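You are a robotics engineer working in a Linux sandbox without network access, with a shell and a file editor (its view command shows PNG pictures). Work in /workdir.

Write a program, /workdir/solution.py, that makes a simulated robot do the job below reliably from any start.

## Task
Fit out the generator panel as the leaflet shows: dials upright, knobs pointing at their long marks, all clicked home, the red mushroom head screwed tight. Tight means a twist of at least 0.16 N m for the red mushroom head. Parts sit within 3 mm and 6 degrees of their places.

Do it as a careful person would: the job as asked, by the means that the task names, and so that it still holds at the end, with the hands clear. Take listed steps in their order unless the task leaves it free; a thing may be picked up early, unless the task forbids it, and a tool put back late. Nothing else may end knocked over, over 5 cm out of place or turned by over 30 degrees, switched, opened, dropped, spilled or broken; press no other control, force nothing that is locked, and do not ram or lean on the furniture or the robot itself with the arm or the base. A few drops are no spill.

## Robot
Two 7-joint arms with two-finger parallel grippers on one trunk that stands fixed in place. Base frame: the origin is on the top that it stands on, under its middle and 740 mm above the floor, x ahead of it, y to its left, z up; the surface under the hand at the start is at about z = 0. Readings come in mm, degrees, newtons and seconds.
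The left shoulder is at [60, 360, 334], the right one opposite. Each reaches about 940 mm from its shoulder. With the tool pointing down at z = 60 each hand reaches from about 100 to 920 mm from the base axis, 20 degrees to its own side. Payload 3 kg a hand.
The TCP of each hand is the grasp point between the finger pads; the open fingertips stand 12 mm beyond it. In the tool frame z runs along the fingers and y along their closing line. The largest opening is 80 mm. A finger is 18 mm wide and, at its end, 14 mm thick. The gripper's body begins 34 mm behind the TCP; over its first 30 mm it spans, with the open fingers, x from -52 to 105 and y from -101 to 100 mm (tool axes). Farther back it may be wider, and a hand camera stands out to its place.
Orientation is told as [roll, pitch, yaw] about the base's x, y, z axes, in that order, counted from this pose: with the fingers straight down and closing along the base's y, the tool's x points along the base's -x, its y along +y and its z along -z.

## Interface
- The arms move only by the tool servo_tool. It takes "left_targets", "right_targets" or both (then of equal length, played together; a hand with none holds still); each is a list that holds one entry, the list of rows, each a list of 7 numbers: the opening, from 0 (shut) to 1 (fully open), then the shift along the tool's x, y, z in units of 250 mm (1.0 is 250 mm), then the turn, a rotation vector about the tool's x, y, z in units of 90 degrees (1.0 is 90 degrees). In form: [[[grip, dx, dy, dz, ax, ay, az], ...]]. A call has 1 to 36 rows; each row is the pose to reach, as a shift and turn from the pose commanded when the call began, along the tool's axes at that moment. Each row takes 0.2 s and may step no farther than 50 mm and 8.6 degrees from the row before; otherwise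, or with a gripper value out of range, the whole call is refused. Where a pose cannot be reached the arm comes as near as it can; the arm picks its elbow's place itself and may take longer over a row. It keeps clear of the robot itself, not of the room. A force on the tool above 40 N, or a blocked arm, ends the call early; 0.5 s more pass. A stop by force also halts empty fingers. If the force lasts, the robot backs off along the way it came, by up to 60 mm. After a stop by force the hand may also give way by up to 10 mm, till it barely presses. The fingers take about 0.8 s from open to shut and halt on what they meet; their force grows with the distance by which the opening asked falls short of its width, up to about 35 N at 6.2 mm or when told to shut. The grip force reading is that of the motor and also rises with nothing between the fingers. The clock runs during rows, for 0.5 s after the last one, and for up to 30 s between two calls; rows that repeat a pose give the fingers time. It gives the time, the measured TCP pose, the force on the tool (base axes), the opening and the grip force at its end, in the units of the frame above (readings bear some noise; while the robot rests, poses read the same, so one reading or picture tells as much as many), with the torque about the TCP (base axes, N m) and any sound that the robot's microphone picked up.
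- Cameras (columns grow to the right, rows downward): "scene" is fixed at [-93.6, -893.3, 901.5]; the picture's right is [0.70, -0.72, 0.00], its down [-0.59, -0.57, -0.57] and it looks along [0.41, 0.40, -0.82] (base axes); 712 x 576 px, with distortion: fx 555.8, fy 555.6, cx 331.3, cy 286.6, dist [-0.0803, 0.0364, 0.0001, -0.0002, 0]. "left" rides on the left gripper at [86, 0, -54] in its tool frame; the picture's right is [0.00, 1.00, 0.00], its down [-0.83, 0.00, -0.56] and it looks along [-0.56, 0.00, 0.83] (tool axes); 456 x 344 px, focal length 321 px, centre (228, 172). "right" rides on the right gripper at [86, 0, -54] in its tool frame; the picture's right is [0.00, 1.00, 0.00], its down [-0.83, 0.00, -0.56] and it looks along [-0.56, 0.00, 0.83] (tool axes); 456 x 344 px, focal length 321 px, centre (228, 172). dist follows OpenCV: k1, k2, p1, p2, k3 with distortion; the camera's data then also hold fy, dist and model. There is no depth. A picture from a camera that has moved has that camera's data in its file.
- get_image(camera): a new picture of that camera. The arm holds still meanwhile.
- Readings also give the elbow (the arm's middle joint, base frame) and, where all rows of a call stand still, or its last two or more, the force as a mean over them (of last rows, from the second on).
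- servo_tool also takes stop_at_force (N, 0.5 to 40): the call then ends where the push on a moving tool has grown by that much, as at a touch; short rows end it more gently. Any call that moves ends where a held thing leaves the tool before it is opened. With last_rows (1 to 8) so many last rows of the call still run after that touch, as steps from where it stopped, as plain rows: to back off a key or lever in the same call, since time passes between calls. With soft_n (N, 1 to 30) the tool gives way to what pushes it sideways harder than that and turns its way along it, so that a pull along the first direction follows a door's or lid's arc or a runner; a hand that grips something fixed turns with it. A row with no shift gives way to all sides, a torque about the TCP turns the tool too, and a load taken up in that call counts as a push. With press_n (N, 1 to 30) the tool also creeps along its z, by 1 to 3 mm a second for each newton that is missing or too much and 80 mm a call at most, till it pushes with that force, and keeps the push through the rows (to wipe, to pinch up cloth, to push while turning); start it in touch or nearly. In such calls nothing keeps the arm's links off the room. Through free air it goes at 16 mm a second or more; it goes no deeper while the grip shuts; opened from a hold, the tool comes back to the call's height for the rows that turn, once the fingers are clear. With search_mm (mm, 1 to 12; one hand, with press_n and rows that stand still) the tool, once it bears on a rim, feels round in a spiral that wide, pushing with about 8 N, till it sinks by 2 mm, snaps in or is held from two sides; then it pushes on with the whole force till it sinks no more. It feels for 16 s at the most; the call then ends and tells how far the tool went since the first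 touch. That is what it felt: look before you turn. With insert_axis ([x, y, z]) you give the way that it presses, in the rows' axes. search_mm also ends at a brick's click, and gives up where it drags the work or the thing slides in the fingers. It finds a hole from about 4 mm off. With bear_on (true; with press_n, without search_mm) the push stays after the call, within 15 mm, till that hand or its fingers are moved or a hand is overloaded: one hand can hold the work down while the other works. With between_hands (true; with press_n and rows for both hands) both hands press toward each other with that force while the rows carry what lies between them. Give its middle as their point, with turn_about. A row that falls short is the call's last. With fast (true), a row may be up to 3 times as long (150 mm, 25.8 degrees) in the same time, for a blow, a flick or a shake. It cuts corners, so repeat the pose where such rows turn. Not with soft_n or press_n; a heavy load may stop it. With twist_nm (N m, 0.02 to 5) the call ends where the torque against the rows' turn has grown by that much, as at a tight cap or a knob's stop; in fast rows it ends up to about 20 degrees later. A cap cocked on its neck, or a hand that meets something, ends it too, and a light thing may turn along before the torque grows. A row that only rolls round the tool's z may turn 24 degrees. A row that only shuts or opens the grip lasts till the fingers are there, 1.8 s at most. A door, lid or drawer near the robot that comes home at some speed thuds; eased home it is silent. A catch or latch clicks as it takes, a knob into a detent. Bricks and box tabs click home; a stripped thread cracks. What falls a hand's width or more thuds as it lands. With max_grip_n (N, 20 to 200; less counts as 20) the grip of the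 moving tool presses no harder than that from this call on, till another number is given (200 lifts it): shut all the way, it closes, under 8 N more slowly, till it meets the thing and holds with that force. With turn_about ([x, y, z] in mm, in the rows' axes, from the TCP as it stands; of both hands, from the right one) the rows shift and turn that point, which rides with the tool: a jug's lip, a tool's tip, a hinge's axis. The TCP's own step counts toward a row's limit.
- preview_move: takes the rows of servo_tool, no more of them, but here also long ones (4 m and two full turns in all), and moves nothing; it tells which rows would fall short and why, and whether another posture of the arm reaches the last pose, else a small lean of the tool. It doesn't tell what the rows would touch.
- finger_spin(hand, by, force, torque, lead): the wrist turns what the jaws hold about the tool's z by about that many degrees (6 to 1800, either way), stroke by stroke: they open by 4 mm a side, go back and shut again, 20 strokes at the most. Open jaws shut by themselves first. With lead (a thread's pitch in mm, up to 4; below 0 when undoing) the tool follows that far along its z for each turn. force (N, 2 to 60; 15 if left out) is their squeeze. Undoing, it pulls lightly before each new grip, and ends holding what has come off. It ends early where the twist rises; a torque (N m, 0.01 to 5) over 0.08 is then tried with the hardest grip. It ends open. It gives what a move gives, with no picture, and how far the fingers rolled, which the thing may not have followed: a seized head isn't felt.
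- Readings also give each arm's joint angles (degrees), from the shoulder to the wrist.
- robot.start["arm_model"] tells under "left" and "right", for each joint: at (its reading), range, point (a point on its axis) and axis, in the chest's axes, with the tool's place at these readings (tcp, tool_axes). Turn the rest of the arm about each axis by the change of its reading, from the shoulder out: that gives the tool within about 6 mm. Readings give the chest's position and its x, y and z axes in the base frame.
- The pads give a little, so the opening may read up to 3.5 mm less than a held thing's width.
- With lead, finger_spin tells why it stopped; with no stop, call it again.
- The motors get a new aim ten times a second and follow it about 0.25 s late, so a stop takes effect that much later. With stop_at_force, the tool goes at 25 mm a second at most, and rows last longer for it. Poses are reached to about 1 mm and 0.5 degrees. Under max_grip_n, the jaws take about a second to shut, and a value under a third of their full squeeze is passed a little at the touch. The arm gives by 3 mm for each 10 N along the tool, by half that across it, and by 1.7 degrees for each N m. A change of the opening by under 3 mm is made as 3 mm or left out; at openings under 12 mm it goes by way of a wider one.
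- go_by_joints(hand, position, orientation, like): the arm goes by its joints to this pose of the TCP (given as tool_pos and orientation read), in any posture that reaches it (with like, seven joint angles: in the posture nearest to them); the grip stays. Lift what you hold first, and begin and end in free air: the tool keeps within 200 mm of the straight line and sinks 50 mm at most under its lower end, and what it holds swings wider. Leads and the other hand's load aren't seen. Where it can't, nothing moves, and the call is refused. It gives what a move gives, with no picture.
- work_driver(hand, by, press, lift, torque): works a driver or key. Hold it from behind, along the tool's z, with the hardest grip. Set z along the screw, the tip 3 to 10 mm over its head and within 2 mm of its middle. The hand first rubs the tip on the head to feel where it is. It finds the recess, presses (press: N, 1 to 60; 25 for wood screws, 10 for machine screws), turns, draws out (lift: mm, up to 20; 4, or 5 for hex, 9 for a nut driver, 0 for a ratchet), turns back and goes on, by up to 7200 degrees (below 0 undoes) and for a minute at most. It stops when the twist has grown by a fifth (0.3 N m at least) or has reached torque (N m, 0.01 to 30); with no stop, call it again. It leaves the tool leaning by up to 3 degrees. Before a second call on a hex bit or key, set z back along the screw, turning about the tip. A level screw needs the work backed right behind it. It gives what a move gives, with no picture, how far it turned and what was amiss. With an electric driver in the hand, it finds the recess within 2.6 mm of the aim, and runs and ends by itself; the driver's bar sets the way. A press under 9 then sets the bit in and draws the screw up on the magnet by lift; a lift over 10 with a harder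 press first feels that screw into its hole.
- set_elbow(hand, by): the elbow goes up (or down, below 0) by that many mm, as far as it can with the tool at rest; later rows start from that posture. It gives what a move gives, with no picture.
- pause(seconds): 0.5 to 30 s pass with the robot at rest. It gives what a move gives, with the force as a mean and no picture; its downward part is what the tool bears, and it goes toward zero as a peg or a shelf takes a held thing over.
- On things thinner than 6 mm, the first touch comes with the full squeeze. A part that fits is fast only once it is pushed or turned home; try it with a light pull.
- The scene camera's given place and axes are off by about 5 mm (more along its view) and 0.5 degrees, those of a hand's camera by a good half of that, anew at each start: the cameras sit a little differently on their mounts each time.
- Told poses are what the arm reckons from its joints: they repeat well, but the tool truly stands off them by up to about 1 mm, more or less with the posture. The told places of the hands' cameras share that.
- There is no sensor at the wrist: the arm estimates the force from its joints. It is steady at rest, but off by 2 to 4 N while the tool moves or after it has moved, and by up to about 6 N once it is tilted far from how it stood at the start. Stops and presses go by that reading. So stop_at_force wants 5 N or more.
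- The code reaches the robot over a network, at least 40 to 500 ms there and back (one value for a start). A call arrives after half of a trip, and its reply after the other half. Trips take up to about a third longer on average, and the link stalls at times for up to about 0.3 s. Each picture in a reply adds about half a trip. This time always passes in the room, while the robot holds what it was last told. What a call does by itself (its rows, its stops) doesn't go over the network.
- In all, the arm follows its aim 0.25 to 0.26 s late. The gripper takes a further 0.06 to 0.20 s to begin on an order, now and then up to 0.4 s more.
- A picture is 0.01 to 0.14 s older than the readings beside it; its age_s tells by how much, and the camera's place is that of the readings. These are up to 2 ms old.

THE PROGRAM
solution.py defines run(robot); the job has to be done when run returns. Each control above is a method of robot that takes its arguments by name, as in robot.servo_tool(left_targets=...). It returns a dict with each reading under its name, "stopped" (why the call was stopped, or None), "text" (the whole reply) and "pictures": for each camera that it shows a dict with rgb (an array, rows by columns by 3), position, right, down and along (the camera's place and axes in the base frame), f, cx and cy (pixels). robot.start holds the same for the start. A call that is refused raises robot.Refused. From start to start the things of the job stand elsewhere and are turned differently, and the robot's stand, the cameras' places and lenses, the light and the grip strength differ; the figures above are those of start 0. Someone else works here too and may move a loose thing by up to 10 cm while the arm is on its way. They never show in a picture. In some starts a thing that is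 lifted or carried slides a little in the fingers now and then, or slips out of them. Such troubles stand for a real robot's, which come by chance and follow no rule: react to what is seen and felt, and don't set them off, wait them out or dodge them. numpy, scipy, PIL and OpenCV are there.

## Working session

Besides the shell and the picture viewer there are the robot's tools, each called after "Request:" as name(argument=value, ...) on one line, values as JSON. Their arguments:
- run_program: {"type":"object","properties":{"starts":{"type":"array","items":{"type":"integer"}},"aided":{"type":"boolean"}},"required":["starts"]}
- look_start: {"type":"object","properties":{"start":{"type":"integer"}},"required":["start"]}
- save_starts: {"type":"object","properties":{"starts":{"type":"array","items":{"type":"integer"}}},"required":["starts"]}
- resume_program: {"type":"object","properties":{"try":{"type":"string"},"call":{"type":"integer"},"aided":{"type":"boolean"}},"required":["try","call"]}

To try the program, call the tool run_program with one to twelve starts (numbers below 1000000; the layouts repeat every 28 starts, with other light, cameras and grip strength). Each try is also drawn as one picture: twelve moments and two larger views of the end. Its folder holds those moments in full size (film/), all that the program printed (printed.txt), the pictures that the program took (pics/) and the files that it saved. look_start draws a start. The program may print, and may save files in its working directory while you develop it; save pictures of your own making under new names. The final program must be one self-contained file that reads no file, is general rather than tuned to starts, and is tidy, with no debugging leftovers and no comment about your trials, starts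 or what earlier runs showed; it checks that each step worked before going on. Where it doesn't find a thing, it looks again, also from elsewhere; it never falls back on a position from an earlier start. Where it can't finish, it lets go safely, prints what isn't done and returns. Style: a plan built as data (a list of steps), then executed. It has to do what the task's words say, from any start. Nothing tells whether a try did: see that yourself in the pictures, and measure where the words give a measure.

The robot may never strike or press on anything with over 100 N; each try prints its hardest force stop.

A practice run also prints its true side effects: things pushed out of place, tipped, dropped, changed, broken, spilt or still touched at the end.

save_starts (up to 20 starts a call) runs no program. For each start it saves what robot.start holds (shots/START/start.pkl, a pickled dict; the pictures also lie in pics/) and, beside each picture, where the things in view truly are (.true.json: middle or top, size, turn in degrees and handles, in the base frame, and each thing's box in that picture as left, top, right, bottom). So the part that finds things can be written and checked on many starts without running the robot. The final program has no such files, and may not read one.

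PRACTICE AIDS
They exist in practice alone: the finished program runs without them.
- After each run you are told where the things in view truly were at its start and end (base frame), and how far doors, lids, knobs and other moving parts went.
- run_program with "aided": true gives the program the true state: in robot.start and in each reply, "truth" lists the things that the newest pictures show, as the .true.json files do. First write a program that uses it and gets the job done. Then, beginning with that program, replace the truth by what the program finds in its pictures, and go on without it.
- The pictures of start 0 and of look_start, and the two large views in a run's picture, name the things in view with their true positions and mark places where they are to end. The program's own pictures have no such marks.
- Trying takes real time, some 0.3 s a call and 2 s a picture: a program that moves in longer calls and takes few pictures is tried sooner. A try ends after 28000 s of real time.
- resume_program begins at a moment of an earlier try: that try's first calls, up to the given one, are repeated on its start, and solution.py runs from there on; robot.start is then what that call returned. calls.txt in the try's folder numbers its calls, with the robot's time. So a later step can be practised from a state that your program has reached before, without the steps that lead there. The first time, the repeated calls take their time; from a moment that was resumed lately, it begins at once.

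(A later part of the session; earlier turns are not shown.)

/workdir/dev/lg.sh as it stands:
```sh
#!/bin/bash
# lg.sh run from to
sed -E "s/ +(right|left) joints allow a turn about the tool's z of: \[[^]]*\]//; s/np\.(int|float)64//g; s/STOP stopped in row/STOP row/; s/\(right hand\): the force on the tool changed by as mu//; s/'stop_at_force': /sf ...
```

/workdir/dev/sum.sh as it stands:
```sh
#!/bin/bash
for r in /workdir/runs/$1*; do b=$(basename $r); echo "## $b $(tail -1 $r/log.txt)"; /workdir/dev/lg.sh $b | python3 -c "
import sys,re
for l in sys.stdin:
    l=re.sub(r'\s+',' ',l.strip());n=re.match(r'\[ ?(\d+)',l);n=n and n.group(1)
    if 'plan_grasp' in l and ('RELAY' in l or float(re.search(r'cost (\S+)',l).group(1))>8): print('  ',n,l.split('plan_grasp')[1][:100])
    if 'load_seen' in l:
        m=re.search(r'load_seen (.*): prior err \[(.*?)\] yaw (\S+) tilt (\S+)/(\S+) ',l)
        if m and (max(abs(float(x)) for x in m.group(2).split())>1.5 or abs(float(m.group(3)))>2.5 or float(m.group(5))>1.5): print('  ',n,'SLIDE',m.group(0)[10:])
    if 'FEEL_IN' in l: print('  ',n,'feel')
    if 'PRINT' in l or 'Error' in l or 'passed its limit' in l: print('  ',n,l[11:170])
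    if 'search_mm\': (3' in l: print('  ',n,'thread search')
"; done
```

```bash
cd /workdir; dev/sum.sh 022
```

```text
## 022_start0 [342 1178s] END
   117 thread search
   236 PRINT red button: things have shifted round the red button
   291  blue knob cost 18.9 left [ 182.7 -293.9 22.9] y-168.9 l-20.0 r14.0 RELAY (3.7s)
   300  PRINT blue knob: the left camera cannot get a view of [ 331. -330. 50.]
   300  blue knob cost 18.9 left [ 182.7 -293.9 22.9] y-168.9 l-20.0 r14.0 RELAY (3.8s)
   308  PRINT blue knob: the left camera cannot get a view of [ 331. -330. 50.]
   308  blue knob cost 18.9 left [ 182.7 -293.9 22.9] y-168.9 l-20.0 r14.0 RELAY (3.8s)
   321  PRINT blue knob: the left camera cannot get a view of [ 331. -330. 50.]
   321  blue knob cost 18.9 left [ 182.7 -293.9 22.9] y-168.9 l-20.0 r14.0 RELAY (3.9s)
   330  PRINT blue knob: go_by_joints was refused: it found no way there; nothing moved
   330  blue knob cost 23.1 right [ 182.7 -293.9 23.1] y78.6 l50.0 r0.0 RELAY (4.0s)
   335  PRINT blue knob: things have shifted round the blue knob
   335  blue knob cost 23.2 left [ 183.3 -294.9 22.9] y-152.1 l-20.0 r8.0 RELAY (4.1s)
   338  PRINT blue knob: go_by_joints was refused: it found no way there; nothing moved
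   338  blue knob cost 27.2 left [ 183.3 -294.9 23.2] y-137.1 l-25.0 r14.0 RELAY (3.8s)
   339  PRINT blue knob: go_by_joints was refused: it found no way there; nothing moved
   339  blue knob cost 33.2 left [ 183.3 -294.9 22.9] y-174.6 l-20.0 r14.0 RELAY (4.3s)
   340  PRINT blue knob: go_by_joints was refused: it found no way there; nothing moved
   340  blue knob cost 39.2 left [ 183.3 -294.9 23.2] y-137.1 l-25.0 r14.0 RELAY (3.7s)
   341  PRINT blue knob: go_by_joints was refused: it found no way there; nothing moved
   341  blue knob cost 42.0 left [ 183.3 -294.9 19.9] y-167.1 l-20.0 r8.0 RELAY (3.9s)
   342  PRINT blue knob: go_by_joints was refused: it found no way there; nothing moved
   342  PRINT Not done: fit the blue knob: go_by_joints was refused: it found no way there; nothing moved
## 022_start1 [344 1077s] END
   116 thread search
   140  yellow lamp cost 17.9 right [ 176.7 -454.9 41.3] y-60.0 l45.0 r8.0 RELAY (4.2s)
   150 PRINT yellow lamp: the yellow lamp slipped out of the fingers
   183 PRINT Not done: fit the yellow lamp: the yellow lamp is not in sight
   214 SLIDE blue lamp: prior err [1.2 0.3 2. ] yaw -0.0 tilt 0.3/0 
   232 SLIDE red lamp: prior err [1.3 0. 3.4] yaw -0.0 tilt 0.1/0 
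   268 SLIDE red button: prior err [1. 0.6 1.7] yaw 0.2 tilt 0.4/1 
   304 SLIDE black knob: prior err [1.6 0.6 0.2] yaw 0.2 tilt 0.4/1 
   309  blue knob cost 15.1 right [ 117.2 -229. 20.1] y23.7 l50.0 r0.0 RELAY (10.8s)
   337 SLIDE blue knob: prior err [ 0.8 -0.5 0.1] yaw -3.0 tilt 0.1/0 
   26  black meter cost 12.7 right [ 119.4 -237.8 46.3] y51.8 l60.0 r0.0 RELAY (3.8s)
   59 feel
   138 thread search
   291  black knob cost 10.5 right [ 319.2 -239.1 20.5] y48.4 l40.0 r0.0 direct (2.3s)
   295 PRINT black knob: things have shifted round the black knob
   295  black knob cost 11.1 left [ 319.6 -240.4 17.5] y-80.7 l0.0 r0.0 RELAY (9.9s)
   305 PRINT black knob: the left camera cannot get a view of [ 332. -329. 50.]
   305  black knob cost 11.1 left [ 319.6 -240.4 17.5] y-80.7 l0.0 r0.0 RELAY (11.2s)
   313 PRINT black knob: the left camera cannot get a view of [ 332. -329. 50.]
   313  black knob cost 11.1 left [ 319.6 -240.4 17.5] y-80.7 l0.0 r0.0 RELAY (4.7s)
   326  PRINT black knob: the left camera cannot get a view of [ 332. -329. 50.]
   326  black knob cost 11.1 left [ 319.6 -240.4 17.5] y-80.7 l0.0 r0.0 RELAY (4.8s)
   384 feel
   36 PRINT black meter: the black meter slipped out of the fingers
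   70 SLIDE grey meter: prior err [0.8 0.5 5. ] yaw -0.4 tilt 0.1/1 
   90 feel
   128 thread search
   129 r servo [ 387.9 -562.6 88.8] y-163.5 l0.7 r-1.2 w38.8 F [0.9 0.5 2.1] {'press_n': (6)} STOP row 4 (right hand): the force on the tool passed its limit stops so
   166 SLIDE yellow lamp: prior err [ 1.6 -0.7 0.2] yaw -0.0 tilt 0.3/0 
   205 feel
   239 SLIDE green button: prior err [-0.1 -0. 3.6] yaw -0.1 tilt 0.3/2 
   258 SLIDE red button: prior err [1. 0.1 3.8] yaw -0.4 tilt 0.0/1 
   274 PRINT black button: the black button slipped out of the fingers
   295  black knob cost 11.1 left [ 296. -211.6 17.5] y-125.5 l0.0 r0.0 RELAY (7.9s)
   304  PRINT black knob: the left camera cannot get a view of [ 331. -330. 50.]
   304  black knob cost 11.1 left [ 296. -211.6 17.5] y-125.5 l0.0 r0.0 RELAY (10.4s)
   312  PRINT black knob: the left camera cannot get a view of [ 331. -330. 50.]
   312  black knob cost 11.1 left [ 296. -211.6 17.5] y-125.5 l0.0 r0.0 RELAY (6.7s)
   325  PRINT black knob: the left camera cannot get a view of [ 331. -330. 50.]
   325  black knob cost 11.1 left [ 296. -211.6 17.5] y-125.5 l0.0 r0.0 RELAY (5.7s)
   369  blue knob cost 8.1 right [ 189.7 -219.8 20.5] y-14.4 l40.0 r0.0 direct (0.9s)
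   384 feel
   116 thread search
   269  black knob cost 12.3 left [ 189.9 -239.3 18.2] y-175.7 l5.0 r0.0 RELAY (7.7s)
   281  PRINT black knob: go_by_joints was refused: it found no way there; nothing moved
   281  black knob cost 12.3 left [ 189.9 -239.3 17.5] y-3.2 l0.0 r0.0 RELAY (4.8s)
   282  PRINT black knob: go_by_joints was refused: it found no way there; nothing moved
   282  black knob cost 14.5 left [ 189.9 -239.3 18.9] y-145.7 l10.0 r8.0 RELAY (3.7s)
   283  PRINT black knob: go_by_joints was refused: it found no way there; nothing moved
   283  black knob cost 18.7 left [ 189.9 -239.3 21.2] y-153.2 l-5.0 r8.0 RELAY (4.1s)
   26  black meter cost 11.3 left [ 178.2 -217.5 44.5] y-167.6 l0.0 r0.0 RELAY (2.1s)
   35 PRINT black meter: the left camera cannot get a view of [ 330. -330. 50.]
   35  black meter cost 11.3 left [ 178.2 -217.5 44.5] y-167.6 l0.0 r0.0 RELAY (4.7s)
   43 PRINT black meter: the left camera cannot get a view of [ 330. -330. 50.]
   43  black meter cost 11.3 left [ 178.2 -217.5 44.5] y-167.6 l0.0 r0.0 RELAY (2.1s)
   56 PRINT black meter: the left camera cannot get a view of [ 330. -330. 50.]
   56  black meter cost 11.3 left [ 178.2 -217.5 44.5] y-167.6 l0.0 r0.0 RELAY (2.4s)
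   65 PRINT black meter: go_by_joints was refused: it found no way there; nothing moved
   65  black meter cost 11.7 left [ 178.2 -217.5 45.9] y-77.6 l-10.0 r0.0 RELAY (2.4s)
   66 PRINT black meter: go_by_joints was refused: it found no way there; nothing moved
   66  black meter cost 11.8 right [ 178.2 -217.5 47.3] y12.4 l45.0 r0.0 RELAY (2.4s)
   176 thread search
   334  PRINT black knob: things have shifted round the black knob
   33 PRINT black meter: the fingers missed the black meter
   256 SLIDE red button: prior err [ 0.5 -1. 1.9] yaw -0.0 tilt 0.3/2 
   261  black button cost 13.3 left [ 210.2 -423.3 41.2] y26.1 l25.0 r0.0 RELAY (3.2s)
   271 PRINT black button: go_by_joints was refused: it found no way there; nothing moved
   271  black button cost 13.4 left [ 210.2 -423.3 39.9] y-168.9 l-10.0 r0.0 RELAY (3.2s)
   272 PRINT black button: go_by_joints was refused: it found no way there; nothing moved
   272  black button cost 25.3 left [ 210.2 -423.3 41.2] y26.1 l25.0 r0.0 RELAY (3.2s)
   273 PRINT black button: go_by_joints was refused: it found no way there; nothing moved
   273  black button cost 25.3 left [ 210.2 -423.3 40.4] y-168.9 l-15.0 r0.0 RELAY (3.1s)
   274 PRINT black button: go_by_joints was refused: it found no way there; nothing moved
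   274  black button cost 36.1 left [ 210.2 -423.3 39.9] y-168.9 l-10.0 r0.0 RELAY (3.1s)
   275 PRINT black button: go_by_joints was refused: it found no way there; nothing moved
   275  black button cost 37.3 left [ 210.2 -423.3 41.2] y26.1 l25.0 r0.0 RELAY (3.4s)
   276  PRINT black button: go_by_joints was refused: it found no way there; nothing moved
   276  black button cost 48.1 left [ 210.2 -423.3 40.4] y-168.9 l-15.0 r0.0 RELAY (3.3s)
   277  PRINT black button: go_by_joints was refused: it found no way there; nothing moved
   277  black button cost 48.2 left [ 210.2 -423.3 40.9] y26.1 l20.0 r0.0 RELAY (9.2s)
   278  PRINT black button: go_by_joints was refused: it found no way there; nothing moved
   278  black button cost 56.7 left [ 210.2 -423.3 41.4] y26.1 l30.0 r0.0 RELAY (4.0s)
   279  PRINT black button: go_by_joints was refused: it found no way there; nothing moved
   279  black button cost 58.8 left [ 210.2 -423.3 39.9] y-168.9 l-10.0 r0.0 RELAY (5.4s)
   280  PRINT black button: go_by_joints was refused: it found no way there; nothing moved
   280  PRINT Not done: fit the black button: go_by_joints was refused: it found no way there; nothing moved
   280  black knob cost 12.4 left [ 196.9 -112.9 17.5] y-15.5 l0.0 r0.0 RELAY (10.6s)
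## 022_start11 [389 1196s] END
   26  black meter cost 12.7 right [ 119.4 -237.8 46.3] y51.8 l60.0 r0.0 RELAY (3.8s)
   59 feel
   138 thread search
   291  black knob cost 10.5 right [ 319.2 -239.1 20.5] y48.4 l40.0 r0.0 direct (2.3s)
   295 PRINT black knob: things have shifted round the black knob
   295  black knob cost 11.1 left [ 319.6 -240.4 17.5] y-80.7 l0.0 r0.0 RELAY (9.9s)
   305 PRINT black knob: the left camera cannot get a view of [ 332. -329. 50.]
   305  black knob cost 11.1 left [ 319.6 -240.4 17.5] y-80.7 l0.0 r0.0 RELAY (11.2s)
   313 PRINT black knob: the left camera cannot get a view of [ 332. -329. 50.]
   313  black knob cost 11.1 left [ 319.6 -240.4 17.5] y-80.7 l0.0 r0.0 RELAY (4.7s)
   326  PRINT black knob: the left camera cannot get a view of [ 332. -329. 50.]
   326  black knob cost 11.1 left [ 319.6 -240.4 17.5] y-80.7 l0.0 r0.0 RELAY (4.8s)
   384 feel
## 022_start13 [388 1250s] END
   36 PRINT black meter: the black meter slipped out of the fingers
   70 SLIDE grey meter: prior err [0.8 0.5 5. ] yaw -0.4 tilt 0.1/1 
   90 feel
   128 thread search
   129 r servo [ 387.9 -562.6 88.8] y-163.5 l0.7 r-1.2 w38.8 F [0.9 0.5 2.1] {'press_n': (6)} STOP row 4 (right hand): the force on the tool passed its limit stops so
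   166 SLIDE yellow lamp: prior err [ 1.6 -0.7 0.2] yaw -0.0 tilt 0.3/0 
   205 feel
   239 SLIDE green button: prior err [-0.1 -0. 3.6] yaw -0.1 tilt 0.3/2 
   258 SLIDE red button: prior err [1. 0.1 3.8] yaw -0.4 tilt 0.0/1 
   274 PRINT black button: the black button slipped out of the fingers
   295  black knob cost 11.1 left [ 296. -211.6 17.5] y-125.5 l0.0 r0.0 RELAY (7.9s)
   304  PRINT black knob: the left camera cannot get a view of [ 331. -330. 50.]
   304  black knob cost 11.1 left [ 296. -211.6 17.5] y-125.5 l0.0 r0.0 RELAY (10.4s)
   312  PRINT black knob: the left camera cannot get a view of [ 331. -330. 50.]
   312  black knob cost 11.1 left [ 296. -211.6 17.5] y-125.5 l0.0 r0.0 RELAY (6.7s)
   325  PRINT black knob: the left camera cannot get a view of [ 331. -330. 50.]
   325  black knob cost 11.1 left [ 296. -211.6 17.5] y-125.5 l0.0 r0.0 RELAY (5.7s)
   369  blue knob cost 8.1 right [ 189.7 -219.8 20.5] y-14.4 l40.0 r0.0 direct (0.9s)
   384 feel
## 022_start14 [336 1273s] END
   116 thread search
   269  black knob cost 12.3 left [ 189.9 -239.3 18.2] y-175.7 l5.0 r0.0 RELAY (7.7s)
   281  PRINT black knob: go_by_joints was refused: it found no way there; nothing moved
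   281  black knob cost 12.3 left [ 189.9 -239.3 17.5] y-3.2 l0.0 r0.0 RELAY (4.8s)
   282  PRINT black knob: go_by_joints was refused: it found no way there; nothing moved
   282  black knob cost 14.5 left [ 189.9 -239.3 18.9] y-145.7 l10.0 r8.0 RELAY (3.7s)
   283  PRINT black knob: go_by_joints was refused: it found no way there; nothing moved
   283  black knob cost 18.7 left [ 189.9 -239.3 21.2] y-153.2 l-5.0 r8.0 RELAY (4.1s)
## 022_start15 [373 1310s] END
   26  black meter cost 11.3 left [ 178.2 -217.5 44.5] y-167.6 l0.0 r0.0 RELAY (2.1s)
   35 PRINT black meter: the left camera cannot get a view of [ 330. -330. 50.]
   35  black meter cost 11.3 left [ 178.2 -217.5 44.5] y-167.6 l0.0 r0.0 RELAY (4.7s)
   43 PRINT black meter: the left camera cannot get a view of [ 330. -330. 50.]
   43  black meter cost 11.3 left [ 178.2 -217.5 44.5] y-167.6 l0.0 r0.0 RELAY (2.1s)
   56 PRINT black meter: the left camera cannot get a view of [ 330. -330. 50.]
   56  black meter cost 11.3 left [ 178.2 -217.5 44.5] y-167.6 l0.0 r0.0 RELAY (2.4s)
   65 PRINT black meter: go_by_joints was refused: it found no way there; nothing moved
   65  black meter cost 11.7 left [ 178.2 -217.5 45.9] y-77.6 l-10.0 r0.0 RELAY (2.4s)
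   66 PRINT black meter: go_by_joints was refused: it found no way there; nothing moved
   66  black meter cost 11.8 right [ 178.2 -217.5 47.3] y12.4 l45.0 r0.0 RELAY (2.4s)
   176 thread search
   334  PRINT black knob: things have shifted round the black knob
## 022_start16 [334 1214s] END
   33 PRINT black meter: the fingers missed the black meter
   256 SLIDE red button: prior err [ 0.5 -1. 1.9] yaw -0.0 tilt 0.3/2 
   261  black button cost 13.3 left [ 210.2 -423.3 41.2] y26.1 l25.0 r0.0 RELAY (3.2s)
   271 PRINT black button: go_by_joints was refused: it found no way there; nothing moved
   271  black button cost 13.4 left [ 210.2 -423.3 39.9] y-168.9 l-10.0 r0.0 RELAY (3.2s)
   272 PRINT black button: go_by_joints was refused: it found no way there; nothing moved
   272  black button cost 25.3 left [ 210.2 -423.3 41.2] y26.1 l25.0 r0.0 RELAY (3.2s)
   273 PRINT black button: go_by_joints was refused: it found no way there; nothing moved
   273  black button cost 25.3 left [ 210.2 -423.3 40.4] y-168.9 l-15.0 r0.0 RELAY (3.1s)
   274 PRINT black button: go_by_joints was refused: it found no way there; nothing moved
   274  black button cost 36.1 left [ 210.2 -423.3 39.9] y-168.9 l-10.0 r0.0 RELAY (3.1s)
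   275 PRINT black button: go_by_joints was refused: it found no way there; nothing moved
   275  black button cost 37.3 left [ 210.2 -423.3 41.2] y26.1 l25.0 r0.0 RELAY (3.4s)
   276  PRINT black button: go_by_joints was refused: it found no way there; nothing moved
   276  black button cost 48.1 left [ 210.2 -423.3 40.4] y-168.9 l-15.0 r0.0 RELAY (3.3s)
   277  PRINT black button: go_by_joints was refused: it found no way there; nothing moved
   277  black button cost 48.2 left [ 210.2 -423.3 40.9] y26.1 l20.0 r0.0 RELAY (9.2s)
   278  PRINT black button: go_by_joints was refused: it found no way there; nothing moved
   278  black button cost 56.7 left [ 210.2 -423.3 41.4] y26.1 l30.0 r0.0 RELAY (4.0s)
   279  PRINT black button: go_by_joints was refused: it found no way there; nothing moved
   279  black button cost 58.8 left [ 210.2 -423.3 39.9] y-168.9 l-10.0 r0.0 RELAY (5.4s)
   280  PRINT black button: go_by_joints was refused: it found no way there; nothing moved
   280  PRINT Not done: fit the black button: go_by_joints was refused: it found no way there; nothing moved
   280  black knob cost 12.4 left [ 196.9 -112.9 17.5] y-15.5 l0.0 r0.0 RELAY (10.6s)
## 022_start2 [375 1230s] END
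   26  black meter cost 11.3 left [ 162.2 -199.5 44.5] y-157.2 l0.0 r0.0 RELAY (3.6s)
   35 PRINT black meter: the left camera cannot get a view of [ 329. -330. 50.]
   35  black meter cost 11.3 left [ 162.2 -199.5 44.5] y-157.2 l0.0 r0.0 RELAY (4.7s)
   43 PRINT black meter: the left camera cannot get a view of [ 329. -330. 50.]
   43  black meter cost 11.3 left [ 162.2 -199.5 44.5] y-157.2 l0.0 r0.0 RELAY (2.1s)
   56 PRINT black meter: the left camera cannot get a view of [ 329. -330. 50.]
   56  black meter cost 11.3 left [ 162.2 -199.5 44.5] y-157.2 l0.0 r0.0 RELAY (2.4s)
   113 SLIDE grey meter: prior err [-0.4 0.2 2.9] yaw 0.2 tilt 0.2/1 
   170 thread search
   319 feel
   341  blue knob cost 19.0 right [ 159.1 -266.8 23.3] y9.9 l45.0 r-14.0 RELAY (3.9s)
   369 SLIDE blue knob: prior err [ 0.6 -0.3 -0.7] yaw 3.3 tilt 0.2/1 
## 022_start6 [347 1223s] END
   227 feel
   250  black button cost 12.3 right [ 144.2 -487.7 41.1] y-96.7 l50.0 r-0.0 RELAY (3.6s)
   283  black knob cost 12.8 left [ 166.5 -238.4 18.2] y-146.5 l-5.0 r8.0 RELAY (10.4s)
## 022_start7 [372 1155s] END
   115 thread search
   207 SLIDE red lamp: prior err [ 1.7 -0.5 0.2] yaw -0.0 tilt 0.2/1 
   227 feel
   246 SLIDE red button: prior err [ 1.8 -0.4 0.3] yaw -0.0 tilt 0.2/0 
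   274 PRINT black knob: things have shifted round the black knob
   293  blue knob cost 11.8 left [ 170.7 -253.1 19.4] y-171.7 l-15.0 r0.0 RELAY (6.7s)
   302 PRINT blue knob: the left camera cannot get a view of [ 331. -331. 50.]
   302  blue knob cost 11.8 left [ 170.7 -253.1 19.4] y-171.7 l-15.0 r0.0 RELAY (6.4s)
   310 PRINT blue knob: the left camera cannot get a view of [ 331. -331. 50.]
   310  blue knob cost 11.8 left [ 170.7 -253.1 19.4] y-171.7 l-15.0 r0.0 RELAY (3.8s)
   323  PRINT blue knob: the left camera cannot get a view of [ 331. -331. 50.]
   323  blue knob cost 11.8 left [ 170.7 -253.1 19.4] y-171.7 l-15.0 r0.0 RELAY (4.8s)
   333  PRINT blue knob: go_by_joints was refused: it found no way there; nothing moved
   333  blue knob cost 12.7 left [ 170.7 -253.1 18.9] y-96.7 l-10.0 r0.0 RELAY (5.0s)
   334  PRINT blue knob: go_by_joints was refused: it found no way there; nothing moved
   334  blue knob cost 13.9 left [ 170.7 -253.1 18.2] y-141.7 l-5.0 r8.0 RELAY (4.4s)
   335  PRINT blue knob: go_by_joints was refused: it found no way there; nothing moved
   335  blue knob cost 15.6 left [ 170.7 -253.1 20.4] y0.8 l30.0 r-8.0 RELAY (4.7s)
   344  PRINT blue knob: go_by_joints was refused: it found no way there; nothing moved
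   345  PRINT blue knob: go_by_joints was refused: it found no way there; nothing moved
## 022_start8 [414 1349s] END
   86 PRINT yellow collar: things have shifted round the yellow collar
   156 thread search
   265 SLIDE green button: prior err [-0. -0.6 2.5] yaw -0.1 tilt 0.1/0 
   298  PRINT black button: the black button slipped out of the fingers
   319  black knob cost 11.5 left [ 185. -264. 18.9] y-176.2 l-10.0 r0.0 RELAY (3.2s)
   328  PRINT black knob: the left camera cannot get a view of [ 330. -330. 50.]
   328  black knob cost 11.5 left [ 185. -264. 18.9] y-176.2 l-10.0 r0.0 RELAY (3.3s)
   336  PRINT black knob: the left camera cannot get a view of [ 330. -330. 50.]
   336  black knob cost 11.5 left [ 185. -264. 18.9] y-176.2 l-10.0 r0.0 RELAY (3.6s)
   349  PRINT black knob: the left camera cannot get a view of [ 330. -330. 50.]
   349  black knob cost 11.5 left [ 185. -264. 18.9] y-176.2 l-10.0 r0.0 RELAY (3.6s)
   358  PRINT black knob: go_by_joints was refused: it found no way there; nothing moved
   358  black knob cost 12.8 left [ 185. -264. 18.9] y-101.2 l-10.0 r0.0 RELAY (3.4s)
   359  PRINT black knob: go_by_joints was refused: it found no way there; nothing moved
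   359  black knob cost 14.6 left [ 185. -264. 18.2] y-153.7 l-5.0 r8.0 RELAY (4.0s)
   360  PRINT black knob: go_by_joints was refused: it found no way there; nothing moved
   360  black knob cost 16.1 left [ 185. -264. 22.4] y-123.7 l-15.0 r8.0 RELAY (4.5s)
## 022_start9 [351 1223s] END
   26  black meter cost 12.2 left [119.4 -94.5 46.9] y160.5 l-20.0 r0.0 RELAY (5.9s)
   68 feel
   104 feel
   182 feel
   293  black knob cost 12.3 left [ 195.7 -246.2 18.2] y-178.7 l5.0 r0.0 RELAY (3.4s)
   295  PRINT black knob: go_by_joints was refused: it found no way there; nothing moved
   295  black knob cost 15.0 left [ 195.7 -246.2 18.2] y-156.2 l5.0 r8.0 RELAY (8.2s)
   296  PRINT black knob: go_by_joints was refused: it found no way there; nothing moved
   296  black knob cost 16.6 left [ 195.7 -246.2 20.5] y-6.2 l0.0 r0.0 RELAY (4.2s)
   297  PRINT black knob: go_by_joints was refused: it found no way there; nothing moved
   297  black knob cost 20.2 left [ 195.7 -246.2 21.2] y173.8 l5.0 r14.0 RELAY (7.9s)
   298  PRINT black knob: go_by_joints was refused: it found no way there; nothing moved
   298  black knob cost 20.5 left [ 195.7 -246.2 21.2] y1.3 l-5.0 r-14.0 RELAY (8.2s)
```

```bash
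cd /workdir; sed -i 's#/workdir/runs/\$1\*/log.txt#$(ls -d /workdir/runs/$1 /workdir/runs/$1_* 2>/dev/null | head -1)/log.txt#' dev/lg.sh
for x in "1 145 150" "8 294 298" "13 32 36" "13 270 274" "16 30 33" "13 126 133" "0 115 121" "14 114 120"; do set -- $x; echo "## $1"; dev/lg.sh 022_start$1 $2 $3 190 | grep -v -E "PIC|review" | sed -E 's/ +/ /g; s/^\[ ?([0-9]+) [0-9]+s\]/\1/'; done; for s in 8 13; do dev/lg.sh 022_start$s | grep -A4 "slipped" | grep -E "review" | cut -c1-200; done
```

```text
## 1
145 r servo [ 177. -454.6 41.3] y-59.7 l45.1 r8.4 w39.0 F [-1.1 2.1 -2.1] {sf(8)} 
146 r servo [ 177. -454.6 41.2] y-59.7 l45.1 r8.4 w27.8 F [-1. 2.2 -2. ] 
148 r servo [ 190. -464.9 120. ] y-59.8 l45.2 r7.9 w0.0 F [-0.8 3.3 -3.8] STOP row 6 (right hand): the held thing left the tool; the comma 
149 r servo [ 219.4 -487.6 160. ] y-59.9 l45.3 r8.0 w0.0 F [-2.1 2.9 -3.1] 
150 r go_by [323.4 -82.4 159.7] y45.0 l45.2 r0.1 w0.0 F [-0.1 -0.6 -3.3] 
150 PRINT yellow lamp: the yellow lamp slipped out of the fingers
## 8
294 r servo [ 169.8 -620.9 41.2] y-106.0 l30.1 r-0.1 w36.3 F [-0.8 -1. 1.4] {sf(8)} 
295 r servo [ 169.8 -621. 41.3] y-106.0 l30.1 r-0.1 w26.9 F [-0.6 -1.1 2. ] 
297 r servo [ 170. -621.4 150.2] y-106.1 l29.9 r-0.1 w0.0 F [ 0.8 -0.7 -0.8] STOP row 8 (right hand): the held thing left the tool; the comma 
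298 r go_by [ 280.6 -455.4 160.6] y0.1 l29.9 r0.1 w0.0 F [-0.3 -3.5 1.8] 
298 PRINT black button: the black button slipped out of the fingers
## 13
32 r servo [ 221.8 -142.8 47.6] y9.4 l20.0 r0.3 w47.5 F [0. 0.2 3.3] 
34 r servo [ 221.3 -143.3 97.6] y9.3 l19.6 r0.3 w7.5 F [ 0.8 -0.8 -0.1] STOP row 4 (right hand): the held thing left the tool; the comma 
35 r servo [ 221.5 -143.5 160.1] y9.3 l19.7 r0.3 w0.0 F [ 0.5 -0.4 -0.1] 
36 r go_by [ 390.9 -343. 159.9] y-0.3 l20.1 r0.1 w0.0 F [1.1 0.5 0. ] 
36 PRINT black meter: the black meter slipped out of the fingers
## 13
270 r servo [ 150.9 -536.4 42.1] y-90.6 l34.9 r0.2 w27.2 F [ 1.6 -0.4 2. ] stops so far: 1, the hardest at 41 N
272 r servo [ 155. -543.3 119.1] y-90.6 l34.8 r0.2 w0.0 F [ 2.2 -0.6 -2.3] STOP row 6 (right hand): the held thing left the tool; the comma stops so far: 1, the hardest at 41 N
273 r servo [ 164.9 -563. 159.6] y-90.5 l35.0 r0.2 w0.0 F [ 1.2 -0.4 -2.1] stops so far: 1, the hardest at 41 N
274 r go_by [ 281.1 -455.5 160. ] y-0.3 l35.1 r-0.2 w0.0 F [ 0.6 -0.9 1.4] stops so far: 1, the hardest at 41 N
274 PRINT black button: the black button slipped out of the fingers
## 16
31 r servo [141.1 40.8 45. ] y167.3 l4.9 r-0.2 w56.0 F [ 1.1 -0.8 1.4] {sf(8)} 
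32 r servo [141.1 40.7 45.1] y167.3 l4.9 r-0.2 w0.0 F [ 1.2 -0.8 1.4] 
33 r servo [141.1 40.7 45. ] y167.3 l4.9 r-0.2 w56.6 F [ 1.1 -0.9 1.4] 
33 PRINT black meter: the fingers missed the black meter
## 13
126 r servo [ 390.1 -561.8 90. ] y-37.9 l0.2 r0.1 w38.5 F [0.8 1.4 1.9] {sf(7)} STOP row 16 
127 r servo [ 390. -561.9 89.8] y-107.8 l0.1 r-0.1 w38.5 F [-0.7 1.9 7.1] {'press_n': (6)} 
128 r servo [ 390. -561.8 89.8] y-108.2 l0.0 r0.0 w38.5 F [0.4 0.4 1.5] {'press_n': (7), 'search_mm': (3)} STOP row 4 (right hand): it sank and bears again, or is held fro the 
129 r servo [ 387.9 -562.6 88.8] y-163.5 l0.7 r-1.2 w38.8 F [0.9 0.5 2.1] {'press_n': (6)} STOP row 4 (right hand): the force on the tool passed its limit stops so far: 1, the 
130 r servo [ 387.9 -562.6 88.8] y-163.4 l0.7 r-1.0 w38.8 F [1.2 0.5 1.1] stops so far: 1, the hardest at 41 N
131 r servo [ 387.8 -562.6 88.8] y-163.4 l0.7 r-0.9 w38.8 F [1.4 0.3 0.9] {sf(7)} STOP row 5 c stops so far: 1, the hardest at 41 N
132 r finge [ 390.3 -561.8 86.7] y-144.3 l1.2 r0.0 w59.8 F [ 0.8 -1.2 -1. ] {'by': (1500), 'lead': (1.2), 'force': (20), 'torque': (0.4)} stops so far: 1, the hardest at 41 N |
133 r finge [ 389.7 -562. 87.8] y27.9 l-1.5 r0.4 w58.8 F [ 0. -0.9 0.5] {'by': (1500), 'lead': (1.2), 'force': (20), 'torque': (0.4)} STOP the twist at the wrist rose to the 
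## 0
115 r servo [ 390.3 -562.4 90.5] y157.4 l-0.1 r0.1 w38.6 F [-0.5 0.8 -0.3] {sf(7)} STOP row 17 
116 r servo [ 389.9 -562.6 90.2] y87.3 l0.2 r0.1 w38.6 F [-2.6 1.4 5. ] {'press_n': (6)} 
117 r servo [ 390. -562.6 90.2] y86.8 l0.3 r0.0 w38.6 F [-0.1 0.8 -0.1] {'press_n': (7), 'search_mm': (3)} STOP row 4 (right hand): it sank and bears again, or is held fro the
118 r servo [ 389.5 -562.3 89.9] y26.9 l0.3 r-0.1 w38.6 F [-0.1 -0.7 5.2] {'press_n': (6)} 
119 r servo [ 389.5 -562.3 89.9] y26.9 l0.3 r-0.1 w38.6 F [-1. 0.2 4.4] 
120 r servo [ 389.5 -562.3 89.9] y26.9 l0.3 r-0.1 w38.6 F [-0.5 0.5 -1.4] {sf(7)} STOP row 8 c 
121 r finge [ 389.4 -562.1 88.9] y11.7 l0.3 r-0.6 w59.7 F [-0.8 -0.2 -1.1] {'by': (1500), 'lead': (1.2), 'force': (20), 'torque': (0.4)} STOP the twist at the wrist rose to the 
## 14
114 r servo [ 391. -461.4 90.2] y172.6 l0.2 r0.0 w38.2 F [ 0.8 -1.5 2.1] {sf(7)} STOP row 17 
115 r servo [ 390.2 -462.2 90.2] y102.7 l0.3 r0.0 w38.2 F [ 2.1 -2. 3.6] {'press_n': (6)} 
116 r servo [ 390.2 -462.2 90.2] y102.8 l0.2 r0.0 w38.2 F [ 0.9 -0.1 0.7] {'press_n': (7), 'search_mm': (3)} STOP row 4 (right hand): it sank and bears again, or is held fro th
117 r servo [ 389.1 -461.8 89.8] y43.0 l0.3 r0.0 w38.2 F [-2.1 4. 4.8] {'press_n': (6)} 
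118 r servo [ 389.1 -461.8 89.8] y42.9 l0.3 r0.0 w38.2 F [-4.5 0.1 5.4] 
119 r servo [ 389.1 -461.8 89.8] y42.9 l0.3 r0.0 w38.2 F [-0.4 0.2 0.7] {sf(7)} STOP row 8 c 
120 r finge [ 390. -460.8 87.4] y103.5 l0.5 r0.0 w58.4 F [-0.9 0.6 0.7] {'by': (1500), 'lead': (1.2), 'force': (20), 'torque': (0.4)} STOP the twist at the wrist rose to the 
[301 1031s] review black button err [-0.3  0.3 -0. ] yaw -0.5 tilt 0.0/0 foot 0.0/0.0 (0.1s)
[ 39  137s] review black meter err [-0.4 -0.8 -0.5] yaw -0.3 tilt 0.0/0 foot 0.0/0.0; white meter; red mushroom head; black knob; blue knob (0.5s)
[277  947s] review black button err [-0.1 -0.2  0. ] yaw -0.1 tilt 0.0/0 foot -0.0/0.0 (0.1s)
```

```bash
cd /workdir; wc -l src/*.py; cat build.sh; ls dev
```

```text
   69 src/10_head.py
  157 src/20_shapes.py
  159 src/30_vision.py
  235 src/35_find.py
  168 src/40_reach.py
  126 src/50_arm.py
  213 src/55_scene.py
  145 src/60_look.py
  260 src/70_handle.py
   37 src/80_plan.py
 1569 total
#!/bin/bash
# ./build.sh -> clean solution.py ; ./build.sh d -> with debug wrapper ; always refreshes dev/sol.py
cd /workdir; cat src/*.py > dev/sol.py
if [ "$1" = d ]; then cat src/*.py dev/debug.py $2 > solution.py; else cat src/*.py > solution.py; fi
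python -m pyflakes dev/sol.py 2>/dev/null; python -c "import ast;ast.parse(open('solution.py').read())"
a.py
base.py
cal0.pkl
cal0.py
cal1.pkl
cam.py
col.py
data.py
debug.py
dims.py
e1.py
ed.py
exp.py
h1.py
kin.py
kinc.py
layouts.pkl
lg.sh
p1.py
p2.py
p3.py
plot.py
rp.py
sol.py
stats.py
sum.sh
t1.py
t10.py
t2.py
t3.py
t4.py
t5.py
t6.py
t7.py
t8.py
t9.py
tile.py
vis.py
wire.py
```

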